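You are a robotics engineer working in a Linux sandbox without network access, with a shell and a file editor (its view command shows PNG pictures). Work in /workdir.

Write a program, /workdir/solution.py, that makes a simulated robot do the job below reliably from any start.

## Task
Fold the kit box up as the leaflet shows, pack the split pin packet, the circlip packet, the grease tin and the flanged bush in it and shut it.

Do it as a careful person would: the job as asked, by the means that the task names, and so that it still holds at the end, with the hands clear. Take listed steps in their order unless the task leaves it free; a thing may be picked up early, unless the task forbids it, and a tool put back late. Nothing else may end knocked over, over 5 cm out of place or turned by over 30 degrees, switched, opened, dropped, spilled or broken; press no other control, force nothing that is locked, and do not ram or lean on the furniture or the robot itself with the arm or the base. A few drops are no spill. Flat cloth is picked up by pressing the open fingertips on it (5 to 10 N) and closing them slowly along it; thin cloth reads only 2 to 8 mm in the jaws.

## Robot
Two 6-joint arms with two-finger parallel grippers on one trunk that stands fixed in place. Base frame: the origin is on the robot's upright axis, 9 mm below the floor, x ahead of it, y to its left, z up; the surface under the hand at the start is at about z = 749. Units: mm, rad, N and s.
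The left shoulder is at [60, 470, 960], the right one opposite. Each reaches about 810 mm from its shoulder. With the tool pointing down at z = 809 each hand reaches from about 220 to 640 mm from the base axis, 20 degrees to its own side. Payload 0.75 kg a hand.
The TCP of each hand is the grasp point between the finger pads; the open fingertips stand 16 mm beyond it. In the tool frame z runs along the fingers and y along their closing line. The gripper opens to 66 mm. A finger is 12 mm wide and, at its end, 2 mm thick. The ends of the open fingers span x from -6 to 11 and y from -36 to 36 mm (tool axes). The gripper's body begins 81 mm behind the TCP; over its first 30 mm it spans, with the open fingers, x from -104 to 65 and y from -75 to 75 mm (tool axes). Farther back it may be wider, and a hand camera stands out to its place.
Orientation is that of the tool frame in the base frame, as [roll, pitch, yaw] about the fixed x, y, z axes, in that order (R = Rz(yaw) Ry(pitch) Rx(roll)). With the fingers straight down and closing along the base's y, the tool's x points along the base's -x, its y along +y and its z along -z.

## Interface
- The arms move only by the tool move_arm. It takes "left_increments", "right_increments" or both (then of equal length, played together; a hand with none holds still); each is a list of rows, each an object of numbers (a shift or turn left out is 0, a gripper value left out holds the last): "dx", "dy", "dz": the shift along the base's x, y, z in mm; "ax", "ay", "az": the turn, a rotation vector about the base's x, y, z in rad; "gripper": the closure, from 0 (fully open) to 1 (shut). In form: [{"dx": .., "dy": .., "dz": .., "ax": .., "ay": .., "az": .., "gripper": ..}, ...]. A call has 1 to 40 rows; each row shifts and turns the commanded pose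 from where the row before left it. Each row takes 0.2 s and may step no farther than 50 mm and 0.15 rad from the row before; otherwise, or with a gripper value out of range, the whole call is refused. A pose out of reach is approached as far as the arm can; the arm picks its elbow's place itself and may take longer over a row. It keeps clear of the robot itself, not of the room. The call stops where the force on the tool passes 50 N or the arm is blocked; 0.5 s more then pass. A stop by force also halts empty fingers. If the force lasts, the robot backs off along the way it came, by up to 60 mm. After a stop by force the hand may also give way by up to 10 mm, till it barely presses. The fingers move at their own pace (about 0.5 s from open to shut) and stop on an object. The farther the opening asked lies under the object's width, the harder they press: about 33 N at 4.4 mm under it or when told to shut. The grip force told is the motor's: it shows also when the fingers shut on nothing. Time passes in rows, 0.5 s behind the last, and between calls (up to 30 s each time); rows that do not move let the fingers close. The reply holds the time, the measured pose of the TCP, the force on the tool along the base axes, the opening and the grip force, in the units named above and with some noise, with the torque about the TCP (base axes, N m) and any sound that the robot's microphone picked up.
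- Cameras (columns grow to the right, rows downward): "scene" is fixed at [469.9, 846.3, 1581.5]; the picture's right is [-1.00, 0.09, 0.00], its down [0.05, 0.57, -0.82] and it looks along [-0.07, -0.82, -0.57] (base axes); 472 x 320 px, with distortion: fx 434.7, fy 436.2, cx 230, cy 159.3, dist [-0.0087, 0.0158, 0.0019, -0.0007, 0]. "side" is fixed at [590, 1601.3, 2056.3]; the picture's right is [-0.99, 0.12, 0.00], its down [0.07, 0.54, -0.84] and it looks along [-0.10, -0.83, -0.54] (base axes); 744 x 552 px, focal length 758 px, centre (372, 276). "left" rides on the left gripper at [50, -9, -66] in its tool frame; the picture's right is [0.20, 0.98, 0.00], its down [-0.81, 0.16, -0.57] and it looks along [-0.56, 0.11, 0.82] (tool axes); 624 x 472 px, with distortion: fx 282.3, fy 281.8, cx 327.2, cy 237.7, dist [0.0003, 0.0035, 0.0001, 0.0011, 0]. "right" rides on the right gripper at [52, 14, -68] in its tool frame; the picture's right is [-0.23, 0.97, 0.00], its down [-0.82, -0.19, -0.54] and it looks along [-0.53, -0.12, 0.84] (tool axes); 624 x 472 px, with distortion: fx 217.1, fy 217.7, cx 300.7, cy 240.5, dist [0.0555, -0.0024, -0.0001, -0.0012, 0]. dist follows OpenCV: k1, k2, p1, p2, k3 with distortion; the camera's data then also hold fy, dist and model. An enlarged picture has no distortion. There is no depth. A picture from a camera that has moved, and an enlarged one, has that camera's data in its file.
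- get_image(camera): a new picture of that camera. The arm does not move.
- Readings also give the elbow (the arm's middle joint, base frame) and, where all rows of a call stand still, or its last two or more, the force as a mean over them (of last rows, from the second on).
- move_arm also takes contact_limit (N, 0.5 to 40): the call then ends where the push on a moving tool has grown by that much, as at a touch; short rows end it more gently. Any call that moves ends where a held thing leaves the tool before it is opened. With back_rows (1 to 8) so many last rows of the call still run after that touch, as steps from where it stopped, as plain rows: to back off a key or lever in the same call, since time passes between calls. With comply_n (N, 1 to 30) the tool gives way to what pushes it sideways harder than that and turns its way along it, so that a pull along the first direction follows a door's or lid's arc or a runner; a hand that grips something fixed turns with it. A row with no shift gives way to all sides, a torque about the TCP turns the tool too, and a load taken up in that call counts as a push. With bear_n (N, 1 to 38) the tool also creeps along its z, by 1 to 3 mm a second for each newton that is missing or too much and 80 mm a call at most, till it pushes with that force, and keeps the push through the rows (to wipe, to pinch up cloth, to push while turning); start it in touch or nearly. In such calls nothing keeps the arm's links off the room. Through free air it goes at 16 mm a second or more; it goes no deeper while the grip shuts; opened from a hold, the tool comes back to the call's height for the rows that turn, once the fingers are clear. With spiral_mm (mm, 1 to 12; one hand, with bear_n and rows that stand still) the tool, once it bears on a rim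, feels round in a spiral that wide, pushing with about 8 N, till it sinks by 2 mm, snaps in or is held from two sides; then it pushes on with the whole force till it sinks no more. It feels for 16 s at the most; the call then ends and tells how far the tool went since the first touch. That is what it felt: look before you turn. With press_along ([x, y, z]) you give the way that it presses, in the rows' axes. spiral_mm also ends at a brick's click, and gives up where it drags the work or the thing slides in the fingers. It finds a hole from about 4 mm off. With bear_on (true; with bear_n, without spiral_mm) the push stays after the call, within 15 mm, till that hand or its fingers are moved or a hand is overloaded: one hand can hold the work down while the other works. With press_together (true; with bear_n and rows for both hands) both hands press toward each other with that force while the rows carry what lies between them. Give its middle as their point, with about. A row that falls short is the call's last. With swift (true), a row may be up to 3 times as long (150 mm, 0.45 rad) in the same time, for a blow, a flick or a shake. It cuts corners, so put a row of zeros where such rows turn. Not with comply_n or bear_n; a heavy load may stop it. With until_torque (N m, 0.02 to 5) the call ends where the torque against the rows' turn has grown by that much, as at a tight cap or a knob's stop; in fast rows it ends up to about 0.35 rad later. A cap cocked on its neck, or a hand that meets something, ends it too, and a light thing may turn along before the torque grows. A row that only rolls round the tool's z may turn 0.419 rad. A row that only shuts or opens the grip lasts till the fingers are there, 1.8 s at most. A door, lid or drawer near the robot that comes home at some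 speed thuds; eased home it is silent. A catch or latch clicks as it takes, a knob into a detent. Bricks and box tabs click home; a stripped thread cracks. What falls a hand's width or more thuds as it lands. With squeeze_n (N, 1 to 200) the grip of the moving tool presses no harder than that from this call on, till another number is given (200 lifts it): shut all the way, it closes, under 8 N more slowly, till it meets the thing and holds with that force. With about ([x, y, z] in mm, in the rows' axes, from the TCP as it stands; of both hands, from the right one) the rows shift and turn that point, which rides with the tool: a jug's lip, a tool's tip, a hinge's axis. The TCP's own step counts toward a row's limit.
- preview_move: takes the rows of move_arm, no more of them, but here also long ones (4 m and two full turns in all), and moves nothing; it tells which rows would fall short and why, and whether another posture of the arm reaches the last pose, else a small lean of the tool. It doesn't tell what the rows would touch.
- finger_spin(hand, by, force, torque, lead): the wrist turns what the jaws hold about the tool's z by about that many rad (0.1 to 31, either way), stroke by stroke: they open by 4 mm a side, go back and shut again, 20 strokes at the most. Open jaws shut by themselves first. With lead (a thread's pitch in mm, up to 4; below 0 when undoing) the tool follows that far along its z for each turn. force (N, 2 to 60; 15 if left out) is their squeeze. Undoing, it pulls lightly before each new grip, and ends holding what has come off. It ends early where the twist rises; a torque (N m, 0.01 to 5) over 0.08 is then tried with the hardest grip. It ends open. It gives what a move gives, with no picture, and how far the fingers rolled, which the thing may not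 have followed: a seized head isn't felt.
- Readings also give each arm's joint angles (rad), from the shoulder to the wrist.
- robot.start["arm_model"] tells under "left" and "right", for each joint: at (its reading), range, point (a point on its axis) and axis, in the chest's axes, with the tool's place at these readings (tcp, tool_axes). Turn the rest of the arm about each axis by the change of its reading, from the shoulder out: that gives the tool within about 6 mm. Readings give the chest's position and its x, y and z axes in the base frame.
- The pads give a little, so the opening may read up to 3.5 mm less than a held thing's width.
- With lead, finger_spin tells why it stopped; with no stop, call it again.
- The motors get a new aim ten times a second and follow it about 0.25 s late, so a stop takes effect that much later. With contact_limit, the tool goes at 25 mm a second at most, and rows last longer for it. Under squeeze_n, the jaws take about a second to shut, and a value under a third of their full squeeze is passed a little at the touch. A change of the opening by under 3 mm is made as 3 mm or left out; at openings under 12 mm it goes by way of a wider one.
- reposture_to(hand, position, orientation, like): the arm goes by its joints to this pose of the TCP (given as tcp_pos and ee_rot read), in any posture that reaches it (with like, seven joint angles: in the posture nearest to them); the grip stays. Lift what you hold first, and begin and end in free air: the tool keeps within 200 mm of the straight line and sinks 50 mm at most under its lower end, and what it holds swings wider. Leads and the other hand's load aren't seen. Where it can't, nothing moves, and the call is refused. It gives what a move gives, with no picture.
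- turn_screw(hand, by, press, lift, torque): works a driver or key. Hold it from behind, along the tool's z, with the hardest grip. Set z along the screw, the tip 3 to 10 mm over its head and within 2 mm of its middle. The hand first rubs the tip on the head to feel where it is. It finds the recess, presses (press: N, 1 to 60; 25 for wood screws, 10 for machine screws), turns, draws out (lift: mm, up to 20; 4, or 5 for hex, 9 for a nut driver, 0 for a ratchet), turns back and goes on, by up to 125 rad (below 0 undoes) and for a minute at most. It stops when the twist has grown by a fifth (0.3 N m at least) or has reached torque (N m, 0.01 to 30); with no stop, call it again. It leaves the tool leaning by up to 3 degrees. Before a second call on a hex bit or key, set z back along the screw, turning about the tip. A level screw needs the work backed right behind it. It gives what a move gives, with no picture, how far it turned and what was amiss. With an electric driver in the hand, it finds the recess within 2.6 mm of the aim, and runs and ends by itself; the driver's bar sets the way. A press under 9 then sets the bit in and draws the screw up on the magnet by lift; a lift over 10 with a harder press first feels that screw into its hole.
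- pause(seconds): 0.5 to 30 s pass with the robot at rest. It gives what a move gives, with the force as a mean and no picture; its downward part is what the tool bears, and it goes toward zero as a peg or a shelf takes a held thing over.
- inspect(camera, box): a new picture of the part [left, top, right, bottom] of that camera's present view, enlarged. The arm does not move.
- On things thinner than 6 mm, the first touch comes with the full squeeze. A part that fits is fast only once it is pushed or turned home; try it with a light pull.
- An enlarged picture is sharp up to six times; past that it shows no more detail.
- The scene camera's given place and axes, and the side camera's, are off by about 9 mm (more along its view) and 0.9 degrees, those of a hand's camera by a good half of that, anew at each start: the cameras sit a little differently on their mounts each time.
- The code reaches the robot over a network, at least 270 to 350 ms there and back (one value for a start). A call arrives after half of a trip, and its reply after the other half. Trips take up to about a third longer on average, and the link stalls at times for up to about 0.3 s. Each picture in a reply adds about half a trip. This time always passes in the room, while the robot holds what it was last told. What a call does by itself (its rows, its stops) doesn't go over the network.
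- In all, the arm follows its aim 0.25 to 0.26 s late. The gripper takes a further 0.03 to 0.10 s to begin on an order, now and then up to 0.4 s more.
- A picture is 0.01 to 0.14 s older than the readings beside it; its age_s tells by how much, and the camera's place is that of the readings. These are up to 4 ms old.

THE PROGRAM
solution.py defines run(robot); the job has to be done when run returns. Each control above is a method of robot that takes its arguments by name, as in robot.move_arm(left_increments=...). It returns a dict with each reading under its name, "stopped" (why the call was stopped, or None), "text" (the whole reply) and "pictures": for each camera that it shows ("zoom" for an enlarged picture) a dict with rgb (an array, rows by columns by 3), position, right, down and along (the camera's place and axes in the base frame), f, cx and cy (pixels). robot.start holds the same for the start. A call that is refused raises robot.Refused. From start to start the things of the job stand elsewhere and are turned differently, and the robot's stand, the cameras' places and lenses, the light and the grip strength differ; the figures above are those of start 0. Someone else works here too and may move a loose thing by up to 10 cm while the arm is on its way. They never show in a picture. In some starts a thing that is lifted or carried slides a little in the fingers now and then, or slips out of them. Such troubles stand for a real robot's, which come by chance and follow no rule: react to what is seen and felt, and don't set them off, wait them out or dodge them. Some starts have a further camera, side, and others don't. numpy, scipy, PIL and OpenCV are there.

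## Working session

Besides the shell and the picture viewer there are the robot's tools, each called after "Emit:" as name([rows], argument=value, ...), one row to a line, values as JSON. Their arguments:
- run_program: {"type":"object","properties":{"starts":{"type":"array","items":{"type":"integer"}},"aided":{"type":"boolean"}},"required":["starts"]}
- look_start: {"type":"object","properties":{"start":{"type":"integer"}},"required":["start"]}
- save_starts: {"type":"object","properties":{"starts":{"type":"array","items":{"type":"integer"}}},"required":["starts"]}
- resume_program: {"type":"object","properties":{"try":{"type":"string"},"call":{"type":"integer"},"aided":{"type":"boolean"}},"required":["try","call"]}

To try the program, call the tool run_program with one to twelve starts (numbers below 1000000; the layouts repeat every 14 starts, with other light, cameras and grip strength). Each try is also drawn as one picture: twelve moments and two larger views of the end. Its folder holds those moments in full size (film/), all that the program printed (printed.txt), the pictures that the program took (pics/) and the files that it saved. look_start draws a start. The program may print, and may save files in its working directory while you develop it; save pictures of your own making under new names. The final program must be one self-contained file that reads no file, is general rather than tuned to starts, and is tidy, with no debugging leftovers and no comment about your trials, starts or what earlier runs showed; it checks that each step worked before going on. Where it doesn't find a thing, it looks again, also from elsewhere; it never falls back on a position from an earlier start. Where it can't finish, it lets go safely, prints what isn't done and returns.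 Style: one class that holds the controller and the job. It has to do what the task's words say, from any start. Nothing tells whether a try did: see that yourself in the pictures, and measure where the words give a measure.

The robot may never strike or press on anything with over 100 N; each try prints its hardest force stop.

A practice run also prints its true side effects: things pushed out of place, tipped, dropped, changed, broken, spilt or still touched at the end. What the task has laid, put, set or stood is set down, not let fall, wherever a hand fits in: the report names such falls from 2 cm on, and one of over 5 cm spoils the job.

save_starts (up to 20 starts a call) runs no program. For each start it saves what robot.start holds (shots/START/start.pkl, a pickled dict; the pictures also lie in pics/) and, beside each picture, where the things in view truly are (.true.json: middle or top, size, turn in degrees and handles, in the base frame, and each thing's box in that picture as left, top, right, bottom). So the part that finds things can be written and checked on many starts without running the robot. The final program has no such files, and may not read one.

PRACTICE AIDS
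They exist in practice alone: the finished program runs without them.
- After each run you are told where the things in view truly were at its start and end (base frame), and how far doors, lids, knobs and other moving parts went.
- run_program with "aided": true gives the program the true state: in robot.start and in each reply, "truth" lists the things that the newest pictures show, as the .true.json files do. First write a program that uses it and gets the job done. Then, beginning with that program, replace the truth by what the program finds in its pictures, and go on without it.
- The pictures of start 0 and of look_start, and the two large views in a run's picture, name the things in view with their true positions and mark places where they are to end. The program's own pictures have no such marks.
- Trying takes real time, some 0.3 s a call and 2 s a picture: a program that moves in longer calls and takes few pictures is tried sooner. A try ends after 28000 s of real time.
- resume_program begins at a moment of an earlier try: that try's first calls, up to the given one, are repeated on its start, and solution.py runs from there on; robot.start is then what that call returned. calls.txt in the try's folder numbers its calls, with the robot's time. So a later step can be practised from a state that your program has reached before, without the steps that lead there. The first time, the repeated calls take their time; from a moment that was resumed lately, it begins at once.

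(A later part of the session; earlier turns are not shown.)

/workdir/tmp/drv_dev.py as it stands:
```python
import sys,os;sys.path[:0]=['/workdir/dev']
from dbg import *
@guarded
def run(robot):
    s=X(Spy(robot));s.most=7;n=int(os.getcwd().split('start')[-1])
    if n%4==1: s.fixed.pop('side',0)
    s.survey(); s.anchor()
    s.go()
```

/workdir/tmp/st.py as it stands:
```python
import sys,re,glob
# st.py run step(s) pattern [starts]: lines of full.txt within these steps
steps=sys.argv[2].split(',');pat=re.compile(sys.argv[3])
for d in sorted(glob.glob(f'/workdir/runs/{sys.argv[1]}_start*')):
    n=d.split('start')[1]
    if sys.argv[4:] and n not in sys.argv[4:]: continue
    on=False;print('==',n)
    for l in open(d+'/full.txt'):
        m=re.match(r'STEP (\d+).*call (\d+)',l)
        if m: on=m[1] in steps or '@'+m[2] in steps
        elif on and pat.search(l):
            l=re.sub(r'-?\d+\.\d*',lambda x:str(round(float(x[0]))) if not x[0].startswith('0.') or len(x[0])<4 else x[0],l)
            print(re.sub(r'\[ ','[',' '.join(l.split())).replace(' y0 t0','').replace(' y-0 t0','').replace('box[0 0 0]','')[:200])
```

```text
truly, at the start (base frame, mm): kit box middle [269.0, -138.0, 750.0], turned -136.0 degrees; split pin packet middle [563.0, -13.0, 761.0], turned -57.0 degrees; kit box inside top [270.0, -139.0, 752.0], turned -136.0 degrees; circlip packet middle [510.0, -68.0, 761.0], turned -140.0 degrees; grease tin middle [493.0, 52.0, 761.0], turned -48.0 degrees; flanged bush middle [419.0, 29.0, 762.0], turned 90.0 degrees; kit box left front ear middle [292.0, 20.0, 750.0], turned to -0.0 degrees (shut 90.0, open 0.0); kit box left side middle [360.0, -51.0, 750.0], turned to 0.0 degrees (shut 90.0, open 0.0); service kit tray middle [506.0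, 17.0, 755.0], turned -134.0 degrees; kit box lid middle [399.0, -273.0, 750.0], turned to 0.0 degrees (shut 90.0, open 0.0); kit box lid flap middle [458.0, -336.0, 750.0], turned to 0.0 degrees (shut 90.0, open 0.0); kit box front wall middle [202.0, -68.0, 750.0], turned to -0.0 degrees (shut 90.0, open 0.0); kit box wall top middle [183.0, -48.0, 750.0], turned to -0.0 degrees (shut 90.0, open 0.0); kit box left back ear middle [426.0, -120.0, 750.0], turned to 0.0 degrees (shut 90.0, open 0.0); kit box inner wall middle [164.0, -29.0, 750.0], turned to -0.0 degrees (shut 90.0, open 0.0); kit box right lid wing middle [317.0, -355.0, 750.0], turned to 0.0 degrees (shut 90.0, open 0.0)
truly, at the end (base frame, mm): kit box middle [323.0, -112.0, 750.0], turned -135.0 degrees; split pin packet middle [300.0, -163.0, 760.0], turned -52.0 degrees; kit box inside top [325.0, -113.0, 752.0], turned -135.0 degrees; circlip packet middle [362.0, -80.0, 760.0], turned -52.0 degrees; grease tin middle [307.0, -99.0, 760.0], turned 41.0 degrees; flanged bush middle [345.0, -142.0, 761.0], turned -30.0 degrees; kit box right back ear middle [319.0, -213.0, 775.0], turned to 89.4 degrees (shut 90.0, open 0.0); kit box leaflet middle [428.0, -633.0, 881.0], turned -146.0 degrees; kit box right lid wing middle [259.0, -181.0, 782.0], turned to 97.1 degrees (shut 90.0, open 0.0); kit box back wall middle [375.0, -163.0, 775.0], turned to 87.4 degrees (shut 90.0, open 0.0); kit box right side middle [251.0, -183.0, 775.0], turned to 89.1 degrees (shut 90.0, open 0.0); kit box lid middle [328.0, -117.0, 800.0], turned to 91.9 degrees (shut 90.0, open 0.0); kit box left back ear middle [424.0, -108.0, 775.0], turned to 89.4 degrees (shut 90.0, open 0.0); kit box wall top middle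 [275.0, -63.0, 800.0], turned to 78.3 degrees (shut 90.0, open 0.0); kit box lid flap middle [281.0, -69.0, 781.0], turned to 87.7 degrees (shut 90.0, open 0.0); kit box left front ear middle [327.0, -12.0, 775.0], turned to 89.6 degrees (shut 90.0, open 0.0)
truly, parts that move: kit box left front ear turns from 90 (shut) to 0 (open) degrees: -0 at the start, -13.3 to 136.9 on the way, 89.6 at the end; kit box left side turns from 90 (shut) to 0 (open) degrees: 0 at the start, 0 to 142.4 on the way, 89.1 at the end; kit box lid turns from 90 (shut) to 0 (open) degrees: 0 at the start, -0.9 to 91.9 on the way, 91.9 at the end; kit box lid flap turns from 90 (shut) to 0 (open) degrees: 0 at the start, 0 to 109.4 on the way, 87.7 at the end; kit box front wall turns from 90 (shut) to 0 (open) degrees: -0 at the start, -2.5 to 91.6 on the way, 89.5 at the end; kit box wall top turns from 90 (shut) to 0 (open) degrees: -0 at the start, -0.1 to 80.9 on the way, 78.3 at the end; kit box left back ear turns from 90 (shut) to 0 (open) degrees: 0 at the start, -13.6 to 137.9 on the way, 89.4 at the end; kit box inner wall turns from 90 (shut) to 0 (open) degrees: -0 at the start, -0.2 to 115.5 on the way, 100.7 at the end
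pack part 1 of 4: the right hand has no hold
pack part 1 of 4: the right hand has no hold
The box is folded, packed and shut.

start 267: the program ran to its end; ended at 1676 s after 742 calls; force stops 0; side effects: none; picture: runs/113_start267/film.png
truly, at the start (base frame, mm): kit box middle [300.0, -205.0, 748.0], turned -140.0 degrees; split pin packet middle [506.0, 13.0, 759.0], turned 25.0 degrees; kit box inside top [301.0, -207.0, 749.0], turned -140.0 degrees; circlip packet middle [454.0, -49.0, 759.0], turned 122.0 degrees; grease tin middle [459.0, 66.0, 759.0], turned -58.0 degrees; flanged bush middle [370.0, 21.0, 758.0], turned 106.0 degrees; kit box back wall middle [362.0, -279.0, 748.0], turned to -0.0 degrees (shut 90.0, open 0.0); kit box lid middle [420.0, -349.0, 748.0], turned to 0.0 degrees (shut 90.0, open 0.0); kit box left back ear middle [458.0, -198.0, 748.0], turned to 0.0 degrees (shut 90.0, open 0.0); kit box left side middle [397.0, -124.0, 748.0], turned to 0.0 degrees (shut 90.0, open 0.0); kit box right back ear middle [265.0, -359.0, 748.0], turned to 0.0 degrees (shut 90.0, open 0.0); kit box left lid wing middle [511.0, -277.0, 748.0], turned to 0.0 degrees (shut 90.0, open 0.0); kit box right side middle [203.0, -286.0, 748.0], turned to 0.0 degrees (shut 90.0, open 0.0); kit box right lid wing middle [334.0, -425.0, 748.0], turned to 0.0 degrees (shut 90.0, open 0.0); kit box front wall middle [238.0, -131.0, 748.0], turned to -0.0 degrees (shut 90.0, open 0.0); kit box lid flap middle [476.0, -415.0, 748.0], turned to 0.0 degrees (shut 90.0, open 0.0)
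truly, at the end (base frame, mm): kit box middle [334.0, -229.0, 748.0], turned -131.0 degrees; split pin packet middle [305.0, -274.0, 758.0], turned 146.0 degrees; kit box inside top [335.0, -230.0, 749.0], turned -131.0 degrees; circlip packet middle [379.0, -199.0, 759.0], turned 138.0 degrees; grease tin middle [316.0, -214.0, 758.0], turned 44.0 degrees; flanged bush middle [356.0, -249.0, 758.0], turned 18.0 degrees; kit box right back ear middle [336.0, -330.0, 773.0], turned to 89.4 degrees (shut 90.0, open 0.0); kit box right lid wing middle [274.0, -303.0, 778.0], turned to 96.3 degrees (shut 90.0, open 0.0); kit box lid middle [339.0, -234.0, 797.0], turned to 92.4 degrees (shut 90.0, open 0.0); kit box back wall middle [388.0, -277.0, 772.0], turned to 87.4 degrees (shut 90.0, open 0.0); kit box right side middle [267.0, -306.0, 772.0], turned to 89.2 degrees (shut 90.0, open 0.0); kit box wall top middle [282.0, -184.0, 797.0], turned to 88.4 degrees (shut 90.0, open 0.0); kit box left back ear middle [434.0, -218.0, 772.0], turned to 89.4 degrees (shut 90.0, open 0.0); kit box right front ear middle [234.0, -239.0, 773.0], turned to 89.6 degrees (shut 90.0, open 0.0); kit box lid flap middle [288.0, -189.0, 777.0], turned to 87.2 degrees (shut 90.0, open 0.0); kit box inner wall middle [285.0, -186.0, 773.0], turned to 90.8 degrees (shut 90.0, open 0.0)
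truly, parts that move: kit box back wall turns from 90 (shut) to 0 (open) degrees: -0 at the start, -0.8 to 90.5 on the way, 87.4 at the end; kit box lid turns from 90 (shut) to 0 (open) degrees: 0 at the start, -1.8 to 92.4 on the way, 92.4 at the end; kit box left back ear turns from 90 (shut) to 0 (open) degrees: 0 at the start, -21.7 to 137.7 on the way, 89.4 at the end; kit box left side turns from 90 (shut) to 0 (open) degrees: 0 at the start, 0 to 145.9 on the way, 90 at the end; kit box right back ear turns from 90 (shut) to 0 (open) degrees: 0 at the start, -16.6 to 137.8 on the way, 89.4 at the end; kit box left lid wing turns from 90 (shut) to 0 (open) degrees: 0 at the start, 0 to 172 on the way, 99.6 at the end; kit box right side turns from 90 (shut) to 0 (open) degrees: 0 at the start, 0 to 144.2 on the way, 89.2 at the end; kit box right lid wing turns from 90 (shut) to 0 (open) degrees: 0 at the start, 0 to 172 on the way, 96.3 at the end
The box is folded, packed and shut.

start 268: the program ran to its end; ended at 1702 s after 816 calls; force stops 0; side effects: none; picture: runs/113_start268/film.png
truly, at the start (base frame, mm): kit box middle [290.0, -85.0, 749.0], turned -145.0 degrees; split pin packet middle [536.0, 150.0, 761.0], turned 52.0 degrees; kit box inside top [291.0, -86.0, 751.0], turned -145.0 degrees; circlip packet middle [494.0, 91.0, 761.0], turned -48.0 degrees; grease tin middle [477.0, 223.0, 760.0], turned 92.0 degrees; flanged bush middle [405.0, 114.0, 760.0], turned 146.0 degrees; service kit tray middle [470.0, 144.0, 754.0], turned -133.0 degrees; kit box front wall middle [234.0, -6.0, 749.0], turned to -0.0 degrees (shut 90.0, open 0.0); kit box wall top middle [218.0, 17.0, 749.0], turned to -0.0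 degrees (shut 90.0, open 0.0); kit box back wall middle [345.0, -164.0, 749.0], turned to -0.0 degrees (shut 90.0, open 0.0); kit box right side middle [186.0, -157.0, 749.0], turned to 0.0 degrees (shut 90.0, open 0.0); kit box left side middle [393.0, -12.0, 749.0], turned to 0.0 degrees (shut 90.0, open 0.0); kit box inner wall middle [202.0, 39.0, 749.0], turned to -0.0 degrees (shut 90.0, open 0.0); kit box left front ear middle [337.0, 67.0, 749.0], turned to -0.0 degrees (shut 90.0, open 0.0); kit box right back ear middle [242.0, -236.0, 749.0], turned to 0.0 degrees (shut 90.0, open 0.0); kit box left back ear middle [448.0, -91.0, 749.0], turned to 0.0 degrees (shut 90.0, open 0.0)
truly, at the end (base frame, mm): kit box middle [319.0, -111.0, 749.0], turned -150.0 degrees; split pin packet middle [276.0, -143.0, 760.0], turned -52.0 degrees; kit box inside top [320.0, -113.0, 751.0], turned -150.0 degrees; circlip packet middle [368.0, -88.0, 760.0], turned -54.0 degrees; grease tin middle [336.0, -138.0, 760.0], turned -99.0 degrees; flanged bush middle [309.0, -92.0, 760.0], turned -140.0 degrees; kit box right back ear middle [289.0, -208.0, 774.0], turned to 89.4 degrees (shut 90.0, open 0.0); kit box back wall middle [355.0, -174.0, 774.0], turned to 87.5 degrees (shut 90.0, open 0.0); kit box leaflet middle [565.0, -568.0, 880.0], turned -135.0 degrees; kit box right lid wing middle [240.0, -162.0, 779.0], turned to 99.1 degrees (shut 90.0, open 0.0); kit box lid middle [322.0, -117.0, 798.0], turned to 93.1 degrees (shut 90.0, open 0.0); service kit tray middle [470.0, 144.0, 754.0], turned -133.0 degrees; kit box right side middle [231.0, -162.0, 774.0], turned to 89.3 degrees (shut 90.0, open 0.0); kit box left back ear middle [417.0, -133.0, 774.0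], turned to 89.4 degrees (shut 90.0, open 0.0); kit box left lid wing middle [402.0, -68.0, 779.0], turned to 99.5 degrees (shut 90.0, open 0.0); kit box wall top middle [284.0, -52.0, 798.0], turned to 87.8 degrees (shut 90.0, open 0.0)
truly, parts that move: kit box front wall turns from 90 (shut) to 0 (open) degrees: -0 at the start, -0.5 to 91.3 on the way, 89.4 at the end; kit box wall top turns from 90 (shut) to 0 (open) degrees: -0 at the start, -0.2 to 98.3 on the way, 87.8 at the end; kit box back wall turns from 90 (shut) to 0 (open) degrees: -0 at the start, -0.7 to 90.4 on the way, 87.5 at the end; kit box right side turns from 90 (shut) to 0 (open) degrees: 0 at the start, 0 to 148.3 on the way, 89.3 at the end; kit box left side turns from 90 (shut) to 0 (open) degrees: 0 at the start, 0 to 144.5 on the way, 89.3 at the end; kit box inner wall turns from 90 (shut) to 0 (open) degrees: -0 at the start, -0 to 110.3 on the way, 91.4 at the end; kit box left front ear turns from 90 (shut) to 0 (open) degrees: -0 at the start, -18.6 to 137.4 on the way, 89.6 at the end; kit box right back ear turns from 90 (shut) to 0 (open) degrees: 0 at the start, -28.1 to 136.8 on the way, 89.4 at the end
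pack part 2 of 4: the left hand has no hold
pack part 2 of 4: the left hand has no hold
The box is folded, packed and shut.

start 269: the program ran to its end; ended at 1649 s after 738 calls; force stops 0; side effects: none; picture: runs/113_start269/film.png
truly, at the start (base frame, mm): kit box middle [308.0, -150.0, 736.0], turned -95.0 degrees; split pin packet middle [407.0, 177.0, 747.0], turned 70.0 degrees; kit box inside top [309.0, -150.0, 737.0], turned -95.0 degrees; circlip packet middle [417.0, 73.0, 747.0], turned -16.0 degrees; grease tin middle [333.0, 55.0, 747.0], turned -41.0 degrees; flanged bush middle [296.0, 137.0, 747.0], turned 53.0 degrees; kit box back wall middle [404.0, -158.0, 736.0], turned to -0.0 degrees (shut 90.0, open 0.0); service kit tray middle [354.0, 123.0, 741.0], turned -80.0 degrees; kit box right back ear middle [393.0, -283.0, 736.0], turned to 0.0 degrees (shut 90.0, open 0.0); kit box lid middle [494.0, -165.0, 736.0], turned to -0.0 degrees (shut 90.0, open 0.0); kit box right side middle [297.0, -276.0, 736.0], turned to 0.0 degrees (shut 90.0, open 0.0); kit box right lid wing middle [488.0, -281.0, 736.0], turned to 0.0 degrees (shut 90.0, open 0.0); kit box left back ear middle [413.0, -32.0, 736.0], turned to 0.0 degrees (shut 90.0, open 0.0); kit box left side middle [318.0, -24.0, 736.0], turned to 0.0 degrees (shut 90.0, open 0.0); kit box front wall middle [212.0, -142.0, 736.0], turned to -0.0 degrees (shut 90.0, open 0.0); kit box left lid wing middle [507.0, -50.0, 736.0], turned to 0.0 degrees (shut 90.0, open 0.0)
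truly, at the end (base frame, mm): kit box middle [325.0, -141.0, 736.0], turned -150.0 degrees; split pin packet middle [277.0, -163.0, 746.0], turned -57.0 degrees; kit box inside top [326.0, -143.0, 737.0], turned -150.0 degrees; circlip packet middle [370.0, -111.0, 746.0], turned -54.0 degrees; grease tin middle [338.0, -170.0, 746.0], turned -155.0 degrees; flanged bush middle [314.0, -123.0, 746.0], turned -15.0 degrees; service kit tray middle [354.0, 123.0, 741.0], turned -80.0 degrees; kit box back wall middle [361.0, -204.0, 760.0], turned to 87.5 degrees (shut 90.0, open 0.0); kit box right lid wing middle [246.0, -192.0, 766.0], turned to 98.8 degrees (shut 90.0, open 0.0); kit box right side middle [237.0, -192.0, 760.0], turned to 89.5 degrees (shut 90.0, open 0.0); kit box lid middle [329.0, -147.0, 784.0], turned to 93.0 degrees (shut 90.0, open 0.0); kit box left back ear middle [424.0, -164.0, 760.0], turned to 89.4 degrees (shut 90.0, open 0.0)
truly, parts that move: kit box back wall turns from 90 (shut) to 0 (open) degrees: -0 at the start, -0.5 to 90.5 on the way, 87.5 at the end; kit box right back ear turns from 90 (shut) to 0 (open) degrees: 0 at the start, -8.1 to 137.6 on the way, 89.4 at the end; kit box lid turns from 90 (shut) to 0 (open) degrees: -0 at the start, -0.5 to 93 on the way, 93 at the end; kit box right side turns from 90 (shut) to 0 (open) degrees: 0 at the start, 0 to 138.5 on the way, 89.5 at the end; kit box right lid wing turns from 90 (shut) to 0 (open) degrees: 0 at the start, 0 to 172 on the way, 98.8 at the end; kit box left back ear turns from 90 (shut) to 0 (open) degrees: 0 at the start, -9.6 to 137.7 on the way, 89.4 at the end; kit box left side turns from 90 (shut) to 0 (open) degrees: 0 at the start, 0 to 138.8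 on the way, 89.6 at the end; kit box front wall turns from 90 (shut) to 0 (open) degrees: -0 at the start, -1.1 to 92.1 on the way, 89.4 at the end
The box is folded, packed and shut.

start 270: the program ran to its end; ended at 1629 s after 800 calls; force stops 0; side effects: none; picture: runs/113_start270/film.png
truly, at the start (base frame, mm): kit box middle [301.0, -158.0, 740.0], turned -121.0 degrees; split pin packet middle [557.0, 77.0, 751.0], turned 38.0 degrees; kit box inside top [303.0, -159.0, 741.0], turned -121.0 degrees; circlip packet middle [501.0, 16.0, 751.0], turned -132.0 degrees; grease tin middle [454.0, 165.0, 751.0], turned 116.0 degrees; flanged bush middle [426.0, 80.0, 752.0], turned -53.0 degrees; kit box back wall middle [383.0, -208.0, 740.0], turned to -0.0 degrees (shut 90.0, open 0.0); kit box lid middle [461.0, -256.0, 740.0], turned to 0.0 degrees (shut 90.0, open 0.0); kit box left back ear middle [449.0, -101.0, 740.0], turned to 0.0 degrees (shut 90.0, open 0.0); kit box right back ear middle [317.0, -316.0, 740.0], turned to 0.0 degrees (shut 90.0, open 0.0); kit box left side middle [367.0, -51.0, 740.0], turned to 0.0 degrees (shut 90.0, open 0.0); kit box right side middle [235.0, -266.0, 740.0], turned to 0.0 degrees (shut 90.0, open 0.0); kit box left lid wing middle [524.0, -159.0, 740.0], turned to 0.0 degrees (shut 90.0, open 0.0); kit box right lid wing middle [403.0, -356.0, 740.0], turned to 0.0 degrees (shut 90.0, open 0.0); kit box front wall middle [219.0, -108.0, 740.0], turned to -0.0 degrees (shut 90.0, open 0.0); kit box left front ear middle [284.0, 0.0, 740.0], turned to -0.0 degrees (shut 90.0, open 0.0)
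truly, at the end (base frame, mm): kit box middle [306.0, -115.0, 740.0], turned -150.0 degrees; split pin packet middle [261.0, -147.0, 750.0], turned -58.0 degrees; kit box inside top [307.0, -117.0, 741.0], turned -150.0 degrees; circlip packet middle [350.0, -88.0, 750.0], turned 125.0 degrees; grease tin middle [319.0, -137.0, 750.0], turned 72.0 degrees; flanged bush middle [294.0, -95.0, 751.0], turned 25.0 degrees; kit box right back ear middle [276.0, -212.0, 764.0], turned to 89.4 degrees (shut 90.0, open 0.0); kit box back wall middle [342.0, -178.0, 764.0], turned to 87.5 degrees (shut 90.0, open 0.0); kit box lid middle [310.0, -122.0, 788.0], turned to 93.1 degrees (shut 90.0, open 0.0); kit box right lid wing middle [227.0, -166.0, 770.0], turned to 98.7 degrees (shut 90.0, open 0.0); kit box leaflet middle [547.0, -608.0, 871.0], turned -140.0 degrees; kit box left back ear middle [405.0, -138.0, 764.0], turned to 89.4 degrees (shut 90.0, open 0.0); kit box right side middle [218.0, -166.0, 764.0], turned to 89.4 degrees (shut 90.0, open 0.0); kit box left lid wing middle [389.0, -72.0, 770.0], turned to 100.1 degrees (shut 90.0, open 0.0); kit box wall top middle [272.0, -56.0, 789.0], turned to 91.9 degrees (shut 90.0, open 0.0); kit box left side middle [394.0, -65.0, 764.0], turned to 89.4 degrees (shut 90.0, open 0.0)
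truly, parts that move: kit box back wall turns from 90 (shut) to 0 (open) degrees: -0 at the start, -0.3 to 90.5 on the way, 87.5 at the end; kit box lid turns from 90 (shut) to 0 (open) degrees: 0 at the start, -0.7 to 93.1 on the way, 93.1 at the end; kit box left back ear turns from 90 (shut) to 0 (open) degrees: 0 at the start, -16.2 to 137.8 on the way, 89.4 at the end; kit box right back ear turns from 90 (shut) to 0 (open) degrees: 0 at the start, -14.6 to 137.3 on the way, 89.4 at the end; kit box left side turns from 90 (shut) to 0 (open) degrees: 0 at the start, 0 to 143.4 on the way, 89.4 at the end; kit box right side turns from 90 (shut) to 0 (open) degrees: 0 at the start, 0 to 143.3 on the way, 89.4 at the end; kit box left lid wing turns from 90 (shut) to 0 (open) degrees: 0 at the start, 0 to 172 on the way, 100.1 at the end; kit box right lid wing turns from 90 (shut) to 0 (open) degrees: 0 at the start, 0 to 172 on the way, 98.7 at the end
fold the left front ear: the right hand has no hold
pack part 2 of 4: the left hand has no hold
The box is folded, packed and shut.

start 271: the program ran to its end; ended at 1632 s after 764 calls; force stops 0; side effects: none; picture: runs/113_start271/film.png
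truly, at the start (base frame, mm): kit box middle [402.0, -78.0, 745.0], turned -121.0 degrees; split pin packet middle [548.0, 155.0, 755.0], turned -171.0 degrees; kit box inside top [403.0, -78.0, 746.0], turned -121.0 degrees; circlip packet middle [515.0, 91.0, 755.0], turned -79.0 degrees; grease tin middle [466.0, 187.0, 755.0], turned -158.0 degrees; flanged bush middle [432.0, 129.0, 756.0], turned -48.0 degrees; kit box right side middle [336.0, -185.0, 745.0], turned to 0.0 degrees (shut 90.0, open 0.0); kit box right back ear middle [418.0, -235.0, 745.0], turned to 0.0 degrees (shut 90.0, open 0.0); kit box back wall middle [484.0, -128.0, 745.0], turned to -0.0 degrees (shut 90.0, open 0.0); kit box right front ear middle [253.0, -135.0, 745.0], turned to -0.0 degrees (shut 90.0, open 0.0); kit box front wall middle [319.0, -28.0, 745.0], turned to -0.0 degrees (shut 90.0, open 0.0); kit box right lid wing middle [504.0, -275.0, 745.0], turned to 0.0 degrees (shut 90.0, open 0.0); kit box wall top middle [295.0, -13.0, 745.0], turned to -0.0 degrees (shut 90.0, open 0.0); kit box lid middle [562.0, -175.0, 745.0], turned to 0.0 degrees (shut 90.0, open 0.0); kit box inner wall middle [272.0, 1.0, 745.0], turned to -0.0 degrees (shut 90.0, open 0.0); kit box left side middle [467.0, 30.0, 745.0], turned to 0.0 degrees (shut 90.0, open 0.0)
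truly, at the end (base frame, mm): kit box middle [306.0, -105.0, 745.0], turned -156.0 degrees; split pin packet middle [256.0, -133.0, 755.0], turned 108.0 degrees; kit box inside top [306.0, -107.0, 746.0], turned -156.0 degrees; circlip packet middle [355.0, -88.0, 755.0], turned -60.0 degrees; grease tin middle [316.0, -136.0, 755.0], turned 16.0 degrees; flanged bush middle [296.0, -86.0, 756.0], turned 22.0 degrees; kit box right back ear middle [265.0, -198.0, 770.0], turned to 89.4 degrees (shut 90.0, open 0.0); kit box back wall middle [335.0, -172.0, 769.0], turned to 87.4 degrees (shut 90.0, open 0.0); kit box lid middle [308.0, -112.0, 794.0], turned to 92.4 degrees (shut 90.0, open 0.0); kit box left back ear middle [401.0, -138.0, 770.0], turned to 89.4 degrees (shut 90.0, open 0.0); kit box right lid wing middle [221.0, -147.0, 776.0], turned to 98.3 degrees (shut 90.0, open 0.0); kit box right side middle [212.0, -146.0, 769.0], turned to 89.2 degrees (shut 90.0, open 0.0); kit box leaflet middle [681.0, -495.0, 876.0], turned -123.0 degrees; kit box left lid wing middle [393.0, -71.0, 776.0], turned to 99.4 degrees (shut 90.0, open 0.0); kit box left side middle [399.0, -64.0, 769.0], turned to 89.2 degrees (shut 90.0, open 0.0); kit box wall top middle [278.0, -42.0, 794.0], turned to 89.3 degrees (shut 90.0, open 0.0)
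truly, parts that move: kit box right side turns from 90 (shut) to 0 (open) degrees: 0 at the start, 0 to 148.8 on the way, 89.2 at the end; kit box right back ear turns from 90 (shut) to 0 (open) degrees: 0 at the start, -30.5 to 138.2 on the way, 89.4 at the end; kit box back wall turns from 90 (shut) to 0 (open) degrees: -0 at the start, -0.8 to 90.5 on the way, 87.4 at the end; kit box right front ear turns from 90 (shut) to 0 (open) degrees: -0 at the start, -30 to 137 on the way, 89.6 at the end; kit box front wall turns from 90 (shut) to 0 (open) degrees: -0 at the start, -2 to 91.8 on the way, 89.4 at the end; kit box right lid wing turns from 90 (shut) to 0 (open) degrees: 0 at the start, 0 to 172 on the way, 98.3 at the end; kit box wall top turns from 90 (shut) to 0 (open) degrees: -0 at the start, -0.1 to 97.5 on the way, 89.3 at the end; kit box lid turns from 90 (shut) to 0 (open) degrees: 0 at the start, -0.1 to 92.4 on the way, 92.4 at the end
The box is folded, packed and shut.

start 272: the program ran to its end; ended at 1736 s after 812 calls; force stops 0; side effects: none; picture: runs/113_start272/film.png
truly, at the start (base frame, mm): kit box middle [302.0, -199.0, 747.0], turned -142.0 degrees; split pin packet middle [549.0, 12.0, 758.0], turned 42.0 degrees; kit box inside top [303.0, -200.0, 748.0], turned -142.0 degrees; circlip packet middle [476.0, -65.0, 758.0], turned 83.0 degrees; grease tin middle [420.0, 16.0, 758.0], turned 122.0 degrees; flanged bush middle [469.0, 54.0, 758.0], turned 75.0 degrees; kit box back wall middle [361.0, -275.0, 747.0], turned to -0.0 degrees (shut 90.0, open 0.0); kit box left back ear middle [461.0, -197.0, 747.0], turned to 0.0 degrees (shut 90.0, open 0.0); kit box lid middle [417.0, -347.0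, 747.0], turned to 0.0 degrees (shut 90.0, open 0.0); kit box left lid wing middle [510.0, -278.0, 747.0], turned to 0.0 degrees (shut 90.0, open 0.0); kit box left front ear middle [342.0, -44.0, 747.0], turned to -0.0 degrees (shut 90.0, open 0.0); kit box left side middle [402.0, -121.0, 747.0], turned to 0.0 degrees (shut 90.0, open 0.0); service kit tray middle [469.0, 11.0, 752.0], turned -135.0 degrees; kit box lid flap middle [470.0, -415.0, 747.0], turned to 0.0 degrees (shut 90.0, open 0.0); kit box right back ear middle [261.0, -351.0, 747.0], turned to 0.0 degrees (shut 90.0, open 0.0); kit box right lid wing middle [328.0, -420.0, 747.0], turned to 0.0 degrees (shut 90.0, open 0.0)
truly, at the end (base frame, mm): kit box middle [299.0, -209.0, 747.0], turned -131.0 degrees; split pin packet middle [269.0, -253.0, 757.0], turned 143.0 degrees; kit box inside top [300.0, -210.0, 748.0], turned -131.0 degrees; circlip packet middle [338.0, -174.0, 757.0], turned -35.0 degrees; grease tin middle [323.0, -232.0, 757.0], turned 4.0 degrees; flanged bush middle [281.0, -197.0, 757.0], turned 154.0 degrees; kit box right back ear middle [302.0, -310.0, 772.0], turned to 89.4 degrees (shut 90.0, open 0.0); kit box back wall middle [353.0, -257.0, 772.0], turned to 87.5 degrees (shut 90.0, open 0.0); kit box lid middle [304.0, -214.0, 795.0], turned to 92.9 degrees (shut 90.0, open 0.0); kit box right lid wing middle [241.0, -282.0, 777.0], turned to 101.6 degrees (shut 90.0, open 0.0); kit box right side middle [232.0, -286.0, 772.0], turned to 89.4 degrees (shut 90.0, open 0.0); kit box left back ear middle [399.0, -198.0, 772.0], turned to 89.4 degrees (shut 90.0, open 0.0); kit box wall top middle [247.0, -164.0, 796.0], turned to 91.6 degrees (shut 90.0, open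 0.0); kit box right front ear middle [199.0, -219.0, 772.0], turned to 89.6 degrees (shut 90.0, open 0.0); kit box lid flap middle [253.0, -169.0, 775.0], turned to 86.8 degrees (shut 90.0, open 0.0); kit box left lid wing middle [363.0, -141.0, 777.0], turned to 99.4 degrees (shut 90.0, open 0.0)
truly, parts that move: kit box back wall turns from 90 (shut) to 0 (open) degrees: -0 at the start, -0.7 to 90 on the way, 87.5 at the end; kit box left back ear turns from 90 (shut) to 0 (open) degrees: 0 at the start, -11.3 to 138.1 on the way, 89.4 at the end; kit box lid turns from 90 (shut) to 0 (open) degrees: 0 at the start, -0.9 to 92.9 on the way, 92.9 at the end; kit box left lid wing turns from 90 (shut) to 0 (open) degrees: 0 at the start, 0 to 172 on the way, 99.4 at the end; kit box left front ear turns from 90 (shut) to 0 (open) degrees: -0 at the start, -11.3 to 134.5 on the way, 89.6 at the end; kit box left side turns from 90 (shut) to 0 (open) degrees: 0 at the start, 0 to 139.6 on the way, 89.4 at the end; kit box lid flap turns from 90 (shut) to 0 (open) degrees: 0 at the start, 0 to 116.1 on the way, 86.8 at the end; kit box right back ear turns from 90 (shut) to 0 (open) degrees: 0 at the start, -13.5 to 138.5 on the way, 89.4 at the end
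The box is folded, packed and shut.

start 273: the program ran to its end; ended at 1669 s after 741 calls; force stops 0; side effects: none; picture: runs/113_start273/film.png
truly, at the start (base frame, mm): kit box middle [355.0, -266.0, 735.0], turned -106.0 degrees; split pin packet middle [442.0, 47.0, 747.0], turned -49.0 degrees; kit box inside top [356.0, -266.0, 736.0], turned -106.0 degrees; circlip packet middle [422.0, -54.0, 746.0], turned -52.0 degrees; grease tin middle [350.0, 63.0, 746.0], turned 75.0 degrees; flanged bush middle [318.0, -21.0, 747.0], turned -143.0 degrees; kit box right back ear middle [412.0, -413.0, 735.0], turned to 0.0 degrees (shut 90.0, open 0.0); kit box right side middle [320.0, -387.0, 735.0], turned to 0.0 degrees (shut 90.0, open 0.0); kit box back wall middle [447.0, -292.0, 735.0], turned to -0.0 degrees (shut 90.0, open 0.0); kit box right lid wing middle [506.0, -429.0, 735.0], turned to 0.0 degrees (shut 90.0, open 0.0); service kit tray middle [393.0, 4.0, 740.0], turned -103.0 degrees; kit box lid middle [535.0, -317.0, 735.0], turned to 0.0 degrees (shut 90.0, open 0.0); kit box left front ear middle [295.0, -118.0, 735.0], turned to -0.0 degrees (shut 90.0, open 0.0); kit box right front ear middle [227.0, -360.0, 735.0], turned to -0.0 degrees (shut 90.0, open 0.0); kit box front wall middle [262.0, -240.0, 735.0], turned to -0.0 degrees (shut 90.0, open 0.0); kit box lid flap middle [618.0, -340.0, 735.0], turned to 0.0 degrees (shut 90.0, open 0.0)
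truly, at the end (base frame, mm): kit box middle [333.0, -228.0, 735.0], turned -131.0 degrees; split pin packet middle [300.0, -272.0, 746.0], turned 137.0 degrees; kit box inside top [334.0, -229.0, 736.0], turned -131.0 degrees; circlip packet middle [377.0, -197.0, 745.0], turned -42.0 degrees; grease tin middle [317.0, -214.0, 745.0], turned 150.0 degrees; flanged bush middle [353.0, -251.0, 746.0], turned 143.0 degrees; kit box right back ear middle [336.0, -329.0, 760.0], turned to 89.4 degrees (shut 90.0, open 0.0); kit box lid middle [338.0, -233.0, 784.0], turned to 92.3 degrees (shut 90.0, open 0.0); kit box right lid wing middle [274.0, -302.0, 766.0], turned to 98.1 degrees (shut 90.0, open 0.0); kit box back wall middle [388.0, -276.0, 760.0], turned to 87.4 degrees (shut 90.0, open 0.0); kit box right side middle [266.0, -305.0, 760.0], turned to 89.2 degrees (shut 90.0, open 0.0); kit box wall top middle [282.0, -183.0, 784.0], turned to 87.8 degrees (shut 90.0, open 0.0); kit box left back ear middle [434.0, -217.0, 760.0], turned to 89.4 degrees (shut 90.0, open 0.0); kit box right front ear middle [234.0, -238.0, 760.0], turned to 89.6 degrees (shut 90.0, open 0.0); kit box lid flap middle [288.0, -188.0, 764.0], turned to 87.3 degrees (shut 90.0, open 0.0); kit box inner wall middle [284.0, -185.0, 760.0], turned to 91.3 degrees (shut 90.0, open 0.0)
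truly, parts that move: kit box right back ear turns from 90 (shut) to 0 (open) degrees: 0 at the start, -27.9 to 136.4 on the way, 89.4 at the end; kit box right side turns from 90 (shut) to 0 (open) degrees: 0 at the start, 0 to 148.2 on the way, 89.2 at the end; kit box back wall turns from 90 (shut) to 0 (open) degrees: -0 at the start, -0.7 to 90.5 on the way, 87.4 at the end; kit box right lid wing turns from 90 (shut) to 0 (open) degrees: 0 at the start, 0 to 172 on the way, 98.1 at the end; kit box lid turns from 90 (shut) to 0 (open) degrees: 0 at the start, -1.1 to 92.3 on the way, 92.3 at the end; kit box left front ear turns from 90 (shut) to 0 (open) degrees: -0 at the start, -17.8 to 136.4 on the way, 89.6 at the end; kit box right front ear turns from 90 (shut) to 0 (open) degrees: -0 at the start, -27.8 to 136.9 on the way, 89.6 at the end; kit box front wall turns from 90 (shut) to 0 (open) degrees: -0 at the start, -0.1 to 91.9 on the way, 89.4 at the end
The box is folded, packed and shut.

start 274: the program ran to its end; ended at 1739 s after 820 calls; force stops 1, the hardest at 50 N; side effects: none; picture: runs/113_start274/film.png
truly, at the start (base frame, mm): kit box middle [341.0, -181.0, 751.0], turned -128.0 degrees; split pin packet middle [534.0, 71.0, 762.0], turned -177.0 degrees; kit box inside top [343.0, -182.0, 752.0], turned -128.0 degrees; circlip packet middle [486.0, -7.0, 761.0], turned -80.0 degrees; grease tin middle [404.0, 54.0, 762.0], turned 139.0 degrees; flanged bush middle [476.0, 135.0, 761.0], turned -98.0 degrees; kit box front wall middle [266.0, -121.0, 751.0], turned to -0.0 degrees (shut 90.0, open 0.0); kit box wall top middle [244.0, -104.0, 751.0], turned to -0.0 degrees (shut 90.0, open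 0.0); kit box left side middle [420.0, -82.0, 751.0], turned to 0.0 degrees (shut 90.0, open 0.0); kit box inner wall middle [223.0, -87.0, 751.0], turned to -0.0 degrees (shut 90.0, open 0.0); kit box left front ear middle [343.0, -22.0, 751.0], turned to -0.0 degrees (shut 90.0, open 0.0); kit box back wall middle [417.0, -241.0, 751.0], turned to -0.0 degrees (shut 90.0, open 0.0); kit box right side middle [263.0, -280.0, 751.0], turned to 0.0 degrees (shut 90.0, open 0.0); kit box right front ear middle [187.0, -219.0, 751.0], turned to -0.0 degrees (shut 90.0, open 0.0); kit box left back ear middle [495.0, -142.0, 751.0], turned to 0.0 degrees (shut 90.0, open 0.0); kit box right back ear middle [338.0, -339.0, 751.0], turned to 0.0 degrees (shut 90.0, open 0.0)
truly, at the end (base frame, mm): kit box middle [325.0, -144.0, 751.0], turned -154.0 degrees; split pin packet middle [286.0, -191.0, 761.0], turned 115.0 degrees; kit box inside top [326.0, -146.0, 752.0], turned -154.0 degrees; circlip packet middle [379.0, -133.0, 761.0], turned -58.0 degrees; grease tin middle [354.0, -174.0, 761.0], turned 53.0 degrees; flanged bush middle [318.0, -123.0, 760.0], turned -37.0 degrees; kit box right back ear middle [288.0, -238.0, 775.0], turned to 89.4 degrees (shut 90.0, open 0.0); kit box back wall middle [356.0, -210.0, 775.0], turned to 87.5 degrees (shut 90.0, open 0.0); kit box lid middle [328.0, -151.0, 799.0], turned to 93.2 degrees (shut 90.0, open 0.0); kit box right lid wing middle [241.0, -189.0, 780.0], turned to 94.8 degrees (shut 90.0, open 0.0); kit box left back ear middle [422.0, -174.0, 775.0], turned to 89.4 degrees (shut 90.0, open 0.0); kit box right side middle [233.0, -188.0, 775.0], turned to 89.3 degrees (shut 90.0, open 0.0); kit box leaflet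 middle [616.0, -547.0, 882.0], turned -135.0 degrees; kit box left lid wing middle [412.0, -108.0, 780.0], turned to 99.6 degrees (shut 90.0, open 0.0); kit box wall top middle [296.0, -83.0, 800.0], turned to 87.1 degrees (shut 90.0, open 0.0); kit box left side middle [417.0, -101.0, 775.0], turned to 89.3 degrees (shut 90.0, open 0.0)
truly, parts that move: kit box front wall turns from 90 (shut) to 0 (open) degrees: -0 at the start, -1 to 91.6 on the way, 89.4 at the end; kit box wall top turns from 90 (shut) to 0 (open) degrees: -0 at the start, -0.2 to 97.3 on the way, 87.1 at the end; kit box left side turns from 90 (shut) to 0 (open) degrees: 0 at the start, 0 to 143.5 on the way, 89.3 at the end; kit box inner wall turns from 90 (shut) to 0 (open) degrees: -0 at the start, -0 to 108.8 on the way, 92 at the end; kit box left front ear turns from 90 (shut) to 0 (open) degrees: -0 at the start, -16.1 to 138.3 on the way, 89.6 at the end; kit box back wall turns from 90 (shut) to 0 (open) degrees: -0 at the start, -0.8 to 90.5 on the way, 87.5 at the end; kit box right side turns from 90 (shut) to 0 (open) degrees: 0 at the start, 0 to 147.2 on the way, 89.3 at the end; kit box right front ear turns from 90 (shut) to 0 (open) degrees: -0 at the start, -25.6 to 136.9 on the way, 89.6 at the end
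fold the right side: a move was stopped in row 2 (right hand): the force on the tool passed its limit at 50 N
The box is folded, packed and shut.
```

```bash
cd /workdir; cp tmp/drv_dev.py solution.py; sed -i "/n%4==1/d; s/s.most=7;/s.most=7;s.last=15;/" solution.py; python -c "
import cv2;a=cv2.imread('runs/113_start266/film.png');print(a.shape)"
```

```text
(1000, 1280, 3)
```

View /workdir/runs/113_start266/film.png

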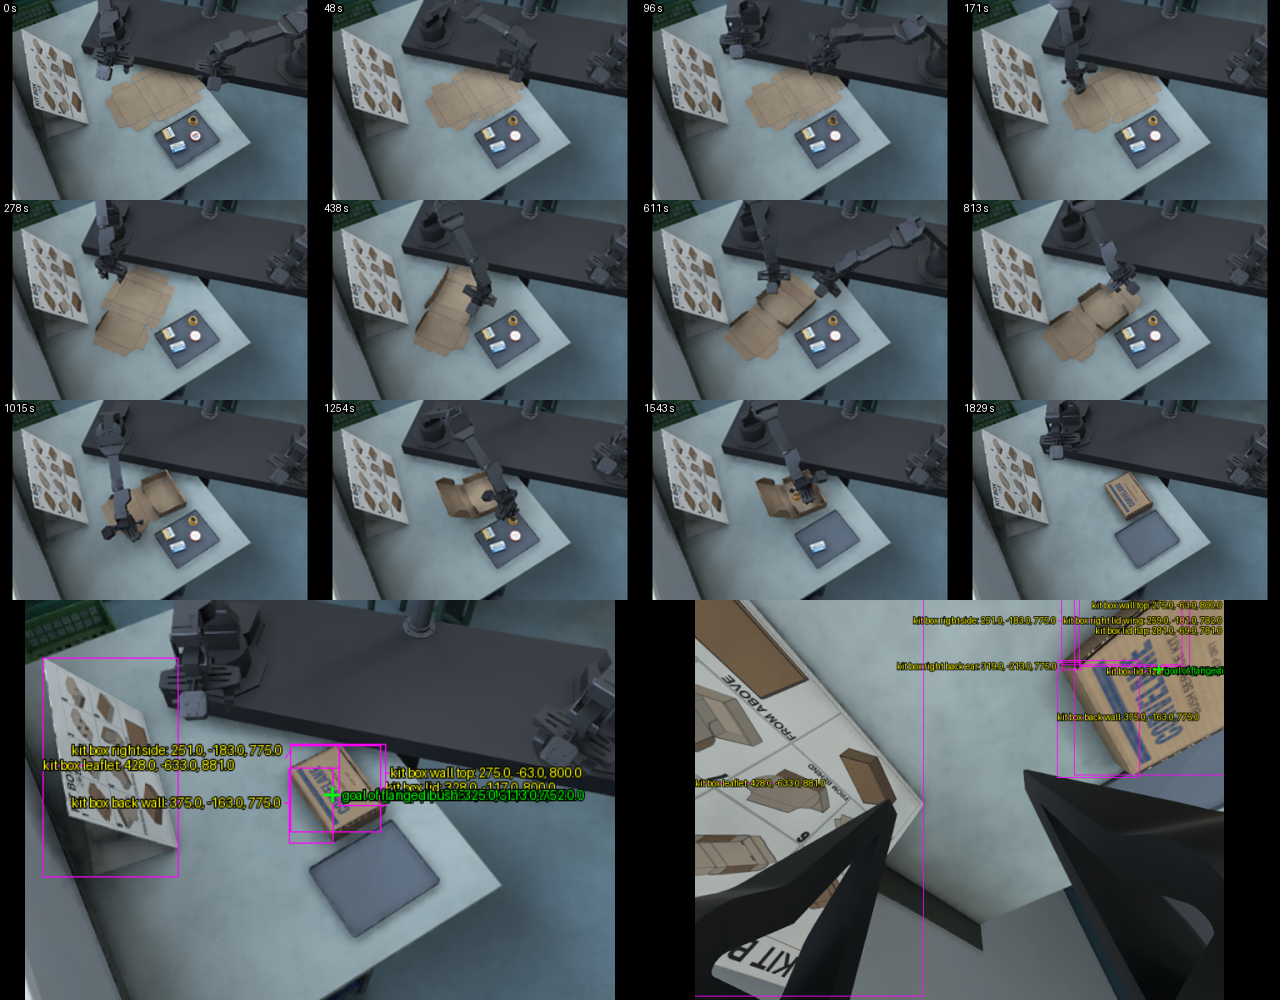

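```bash
cd /workdir; for r in 109; do python tmp/st.py $r 0 'move to|dragged|flat: .*Rw' | cut -c1-130 | sed 's/| r .* e/e/; s/ w.*//'; done | head -90
```

```text
== 237
== 239
move to [350 -284] -105 [-99, (23, 11)]
[72] dragged: box[0 2 0] e[1 0 -1] F[2 -4 14]
move to [350 -284] -105 [-99, (23, 11)]
[105] dragged: box[0 2 0] e[2 1 -1] F[0 -5 12]
move to [350 -284] -105 [-99, (23, 11)]
[138] dragged: box[0 1 0] e[1 1 -1] F[1 -6 12]
move to [350 -284] -105 [-99, (23, 11)]
[171] dragged: box[-1 1 0] e[0 0 0] F[0 -5 12]
move to [350 -284] -100 [-99, (24, 18)]
[221] dragged: box[0 3 0] e[1 0 -1] F[2 -5 14]
move to [350 -284] -100 [-99, (24, 18)]
[255] dragged: box[0 3 0] e[1 0 -1] F[2 -6 13]
move to [350 -284] -100 [-99, (24, 18)]
[291] dragged: box[0 3 0] e[1 0 -1] F[1 -5 11]
move to [350 -284] -100 [-99, (24, 18)]
[320] dragged: box[0 3 0] y1 t0 e[1 1 0] F[2 -4 9]
[362] flat:  Rw=172 e[2 0 0 ] F[1 0 18]
move to [350 -284] -100 [-99, (23, 18)]
== 252
move to [350 -260] -100 [-99, (20, 18)]
[71] dragged: box[19 144 0] y28 t0 e[1 5 0] F[1 -4 17]
move to [350 -260] -100 [-99, (20, 18)]
[84] dragged: box[-9 -3 0] y1 t0 e[-5 -4 0] F[5 0 20]
[130] flat: box[-2 1 0] Rw=172 e[1 -2 1] F[0 1 18]
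move to [350 -260] -100 [-99, (20, 18)]
== 253
move to [350 -284] -105 [-99, (23, 11)]
[72] dragged: box[-1 11 0] y1 t0 e[1 -7 0] F[4 -9 15]
move to [350 -284] -105 [-99, (23, 11)]
[98] dragged: box[-2 4 0] e[2 -5 0] F[6 -9 16]
[139] flat:  Rw=172 e[2 -2 0] F[0 -1 17]
move to [350 -284] -105 [-99, (23, 11)]
== 254
move to [374 -176] -165 [-99, (10, 12)]
[74] dragged: box[-14 125 0] y-19 t0 e[0 7 1] F[0 -3 10]
== 255
move to [374 -224] -100 [-99, (5, 18)]
[74] dragged: box[63 65 0] y-2 t0 e[-6 -4 1] F[-5 -8 18]
move to [374 -224] -100 [-99, (5, 18)]
[86] dragged: box[7 4 0] e[-2 -1 1] F[-6 -2 13]
move to [374 -224] -100 [-99, (5, 18)]
[99] dragged:  e[0 -2 0] F[-6 -1 15]
== 256
move to [374 -212] -110 [-99, (6, 18)]
[74] dragged: box[-1 68 0] y3 t0 e[-1 -6 -1] F[3 -10 15]
move to [374 -212] -110 [-99, (6, 18)]
[85] dragged: box[3 10 0] y2 t0 e[-3 -11 0] F[1 -11 17]
[129] flat: box[0 -1 0] Rw=172 e[2 -2 1] F[1 -1 21]
move to [374 -212] -110 [-99, (6, 18)]
== 257
move to [374 -200] -120 [-2, (8, 13)]
[72] dragged: box[104 33 0] y3 t0 e[-3 -3 0] F[-9 -2 11]
move to [374 -200] -120 [-2, (8, 13)]
[85] dragged: box[9 3 0] e[-2 -4 0] F[-8 -3 14]
move to [374 -200] -120 [-2, (8, 13)]
[95] dragged: box[3 1 0] e[-1 -4 0] F[-8 -4 13]
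== 258
move to [350 -272] -105 [-99, (20, 11)]
[72] dragged: box[11 77 0] y7 t0 e[1 -1 0] F[1 -9 12]
move to [350 -272] -105 [-99, (20, 11)]
[86] dragged: box[-4 1 0] e[-2 -3 0] F[5 -2 14]
[130] flat: box[-2 2 0] y-1 t0 Rw=172 e[3 -1 0] F[1 0 18]
move to [350 -272] -105 [-99, (20, 11)]
== 259
== 260
move to [362 -212] -110 [-99, (5, 14)]
[74] dragged: box[11 29 0] y4 t0 e[-3 -4 2] F[0 -6 17]
move to [362 -212] -110 [-99, (5, 14)]
[85] dragged: box[-3 5 0] y3 t0 e[-3 2 2] F[4 -4 16]
[131] flat: box[2 0 0] Rw=172 e[1 -2 2] F[1 -2 22]
move to [362 -212] -110 [-99, (5, 14)]
== 262
```

```bash
cd /workdir/tmp; cat dry.py | cut -c1-260
```

```text
from map import *
LAY=pickle.load(open('/workdir/tmp/layouts.pkl','rb'))
f=lambda P:'(%d,%d,%d)'%(*P[:2,3],round(deg(heading(P))))
def setup(i):
    l=LAY[i];s=fresh(0,0,0,{});s.box,s.tray,s.leaflet=l['box'],l['tray'],l['leaflet']
    yaw=np.angle(sum(np.exp(1j*heading(x)) for x in(s.box,s.tray,s.leaflet)))
    s.edge=pose(rz(yaw),put(s.box,(0,-178,0)));s.map_things();s.packed={}
    s.parts=sorted([dict(hue=.2,frame=pose(rz(rad(w+90)),(*c[:2],s.box[2,3]+3.5)),sides=np.sort(z[:2]),round=k>1,where='tray') for k,(c,w,z) in enumerate(l['parts'])],key=lambda p:(not p['round'],norm(p['frame'][:2,3])));return s
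FROM=int(os.environ.get('FROM',0));TO=int(os.environ.get('TO',99))
def job(i):
    s=setup(i);t=time.time();o=f'{i} {f(s.box)}:';steps=s.steps()
    if FROM: s.fold.update({6:F2,7:{**F2,'top':38,'inner':2},8:F3,11:{**F3,('wing',1):102,('wing',-1):102,'back':38,'lid':6,'flap':45},15:{**F3,('wing',1):102,('wing',-1):102,'back':float(os.environ.get('BACK',38)),'lid':float(os.environ.get('LID',6)),'flap':4
    for k,st in list(enumerate(steps))[FROM:TO]:
        target=s.best_place(steps[k:]);tag=''.join(w[0] for w in st[0].replace('fold the ','').replace(' the','').split())
        try:
            if s.apart(target,s.box)>=12:
                o+=' ->%s%s'%(f(target),'[%d]'%(len(s.tried)-1))+('!%d'%c if (c:=max(s.crowding(np.array([blend(s.box,target,a) for a in(.25,.5,.75,1)]),0)))>0 else '');s.relocate(target)
            s.spare=18;st[1](s);o+=' %s%d'%(tag[:3].rstrip('1234'),s.spare)
            if tag[0]=='p':
                h,a,b,w,_,k=s.ferry(s.parts[0],HANDS);o+=h[0];p=s.parts.pop(0);s.packed[k]=dict(p,frame=pose(place=(*put(inv(s.box),b[:3,3])[:2],3)));s.map_things()
        except RuntimeError as e: o+=f' {tag} FAIL {e}';break
    return o+' %ds'%(time.time()-t)
if __name__=='__main__':
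    with Pool(2) as p:
        for o in p.imap(job,[int(a) for a in sys.argv[1:]] or range(14)): print(o,flush=True)
```

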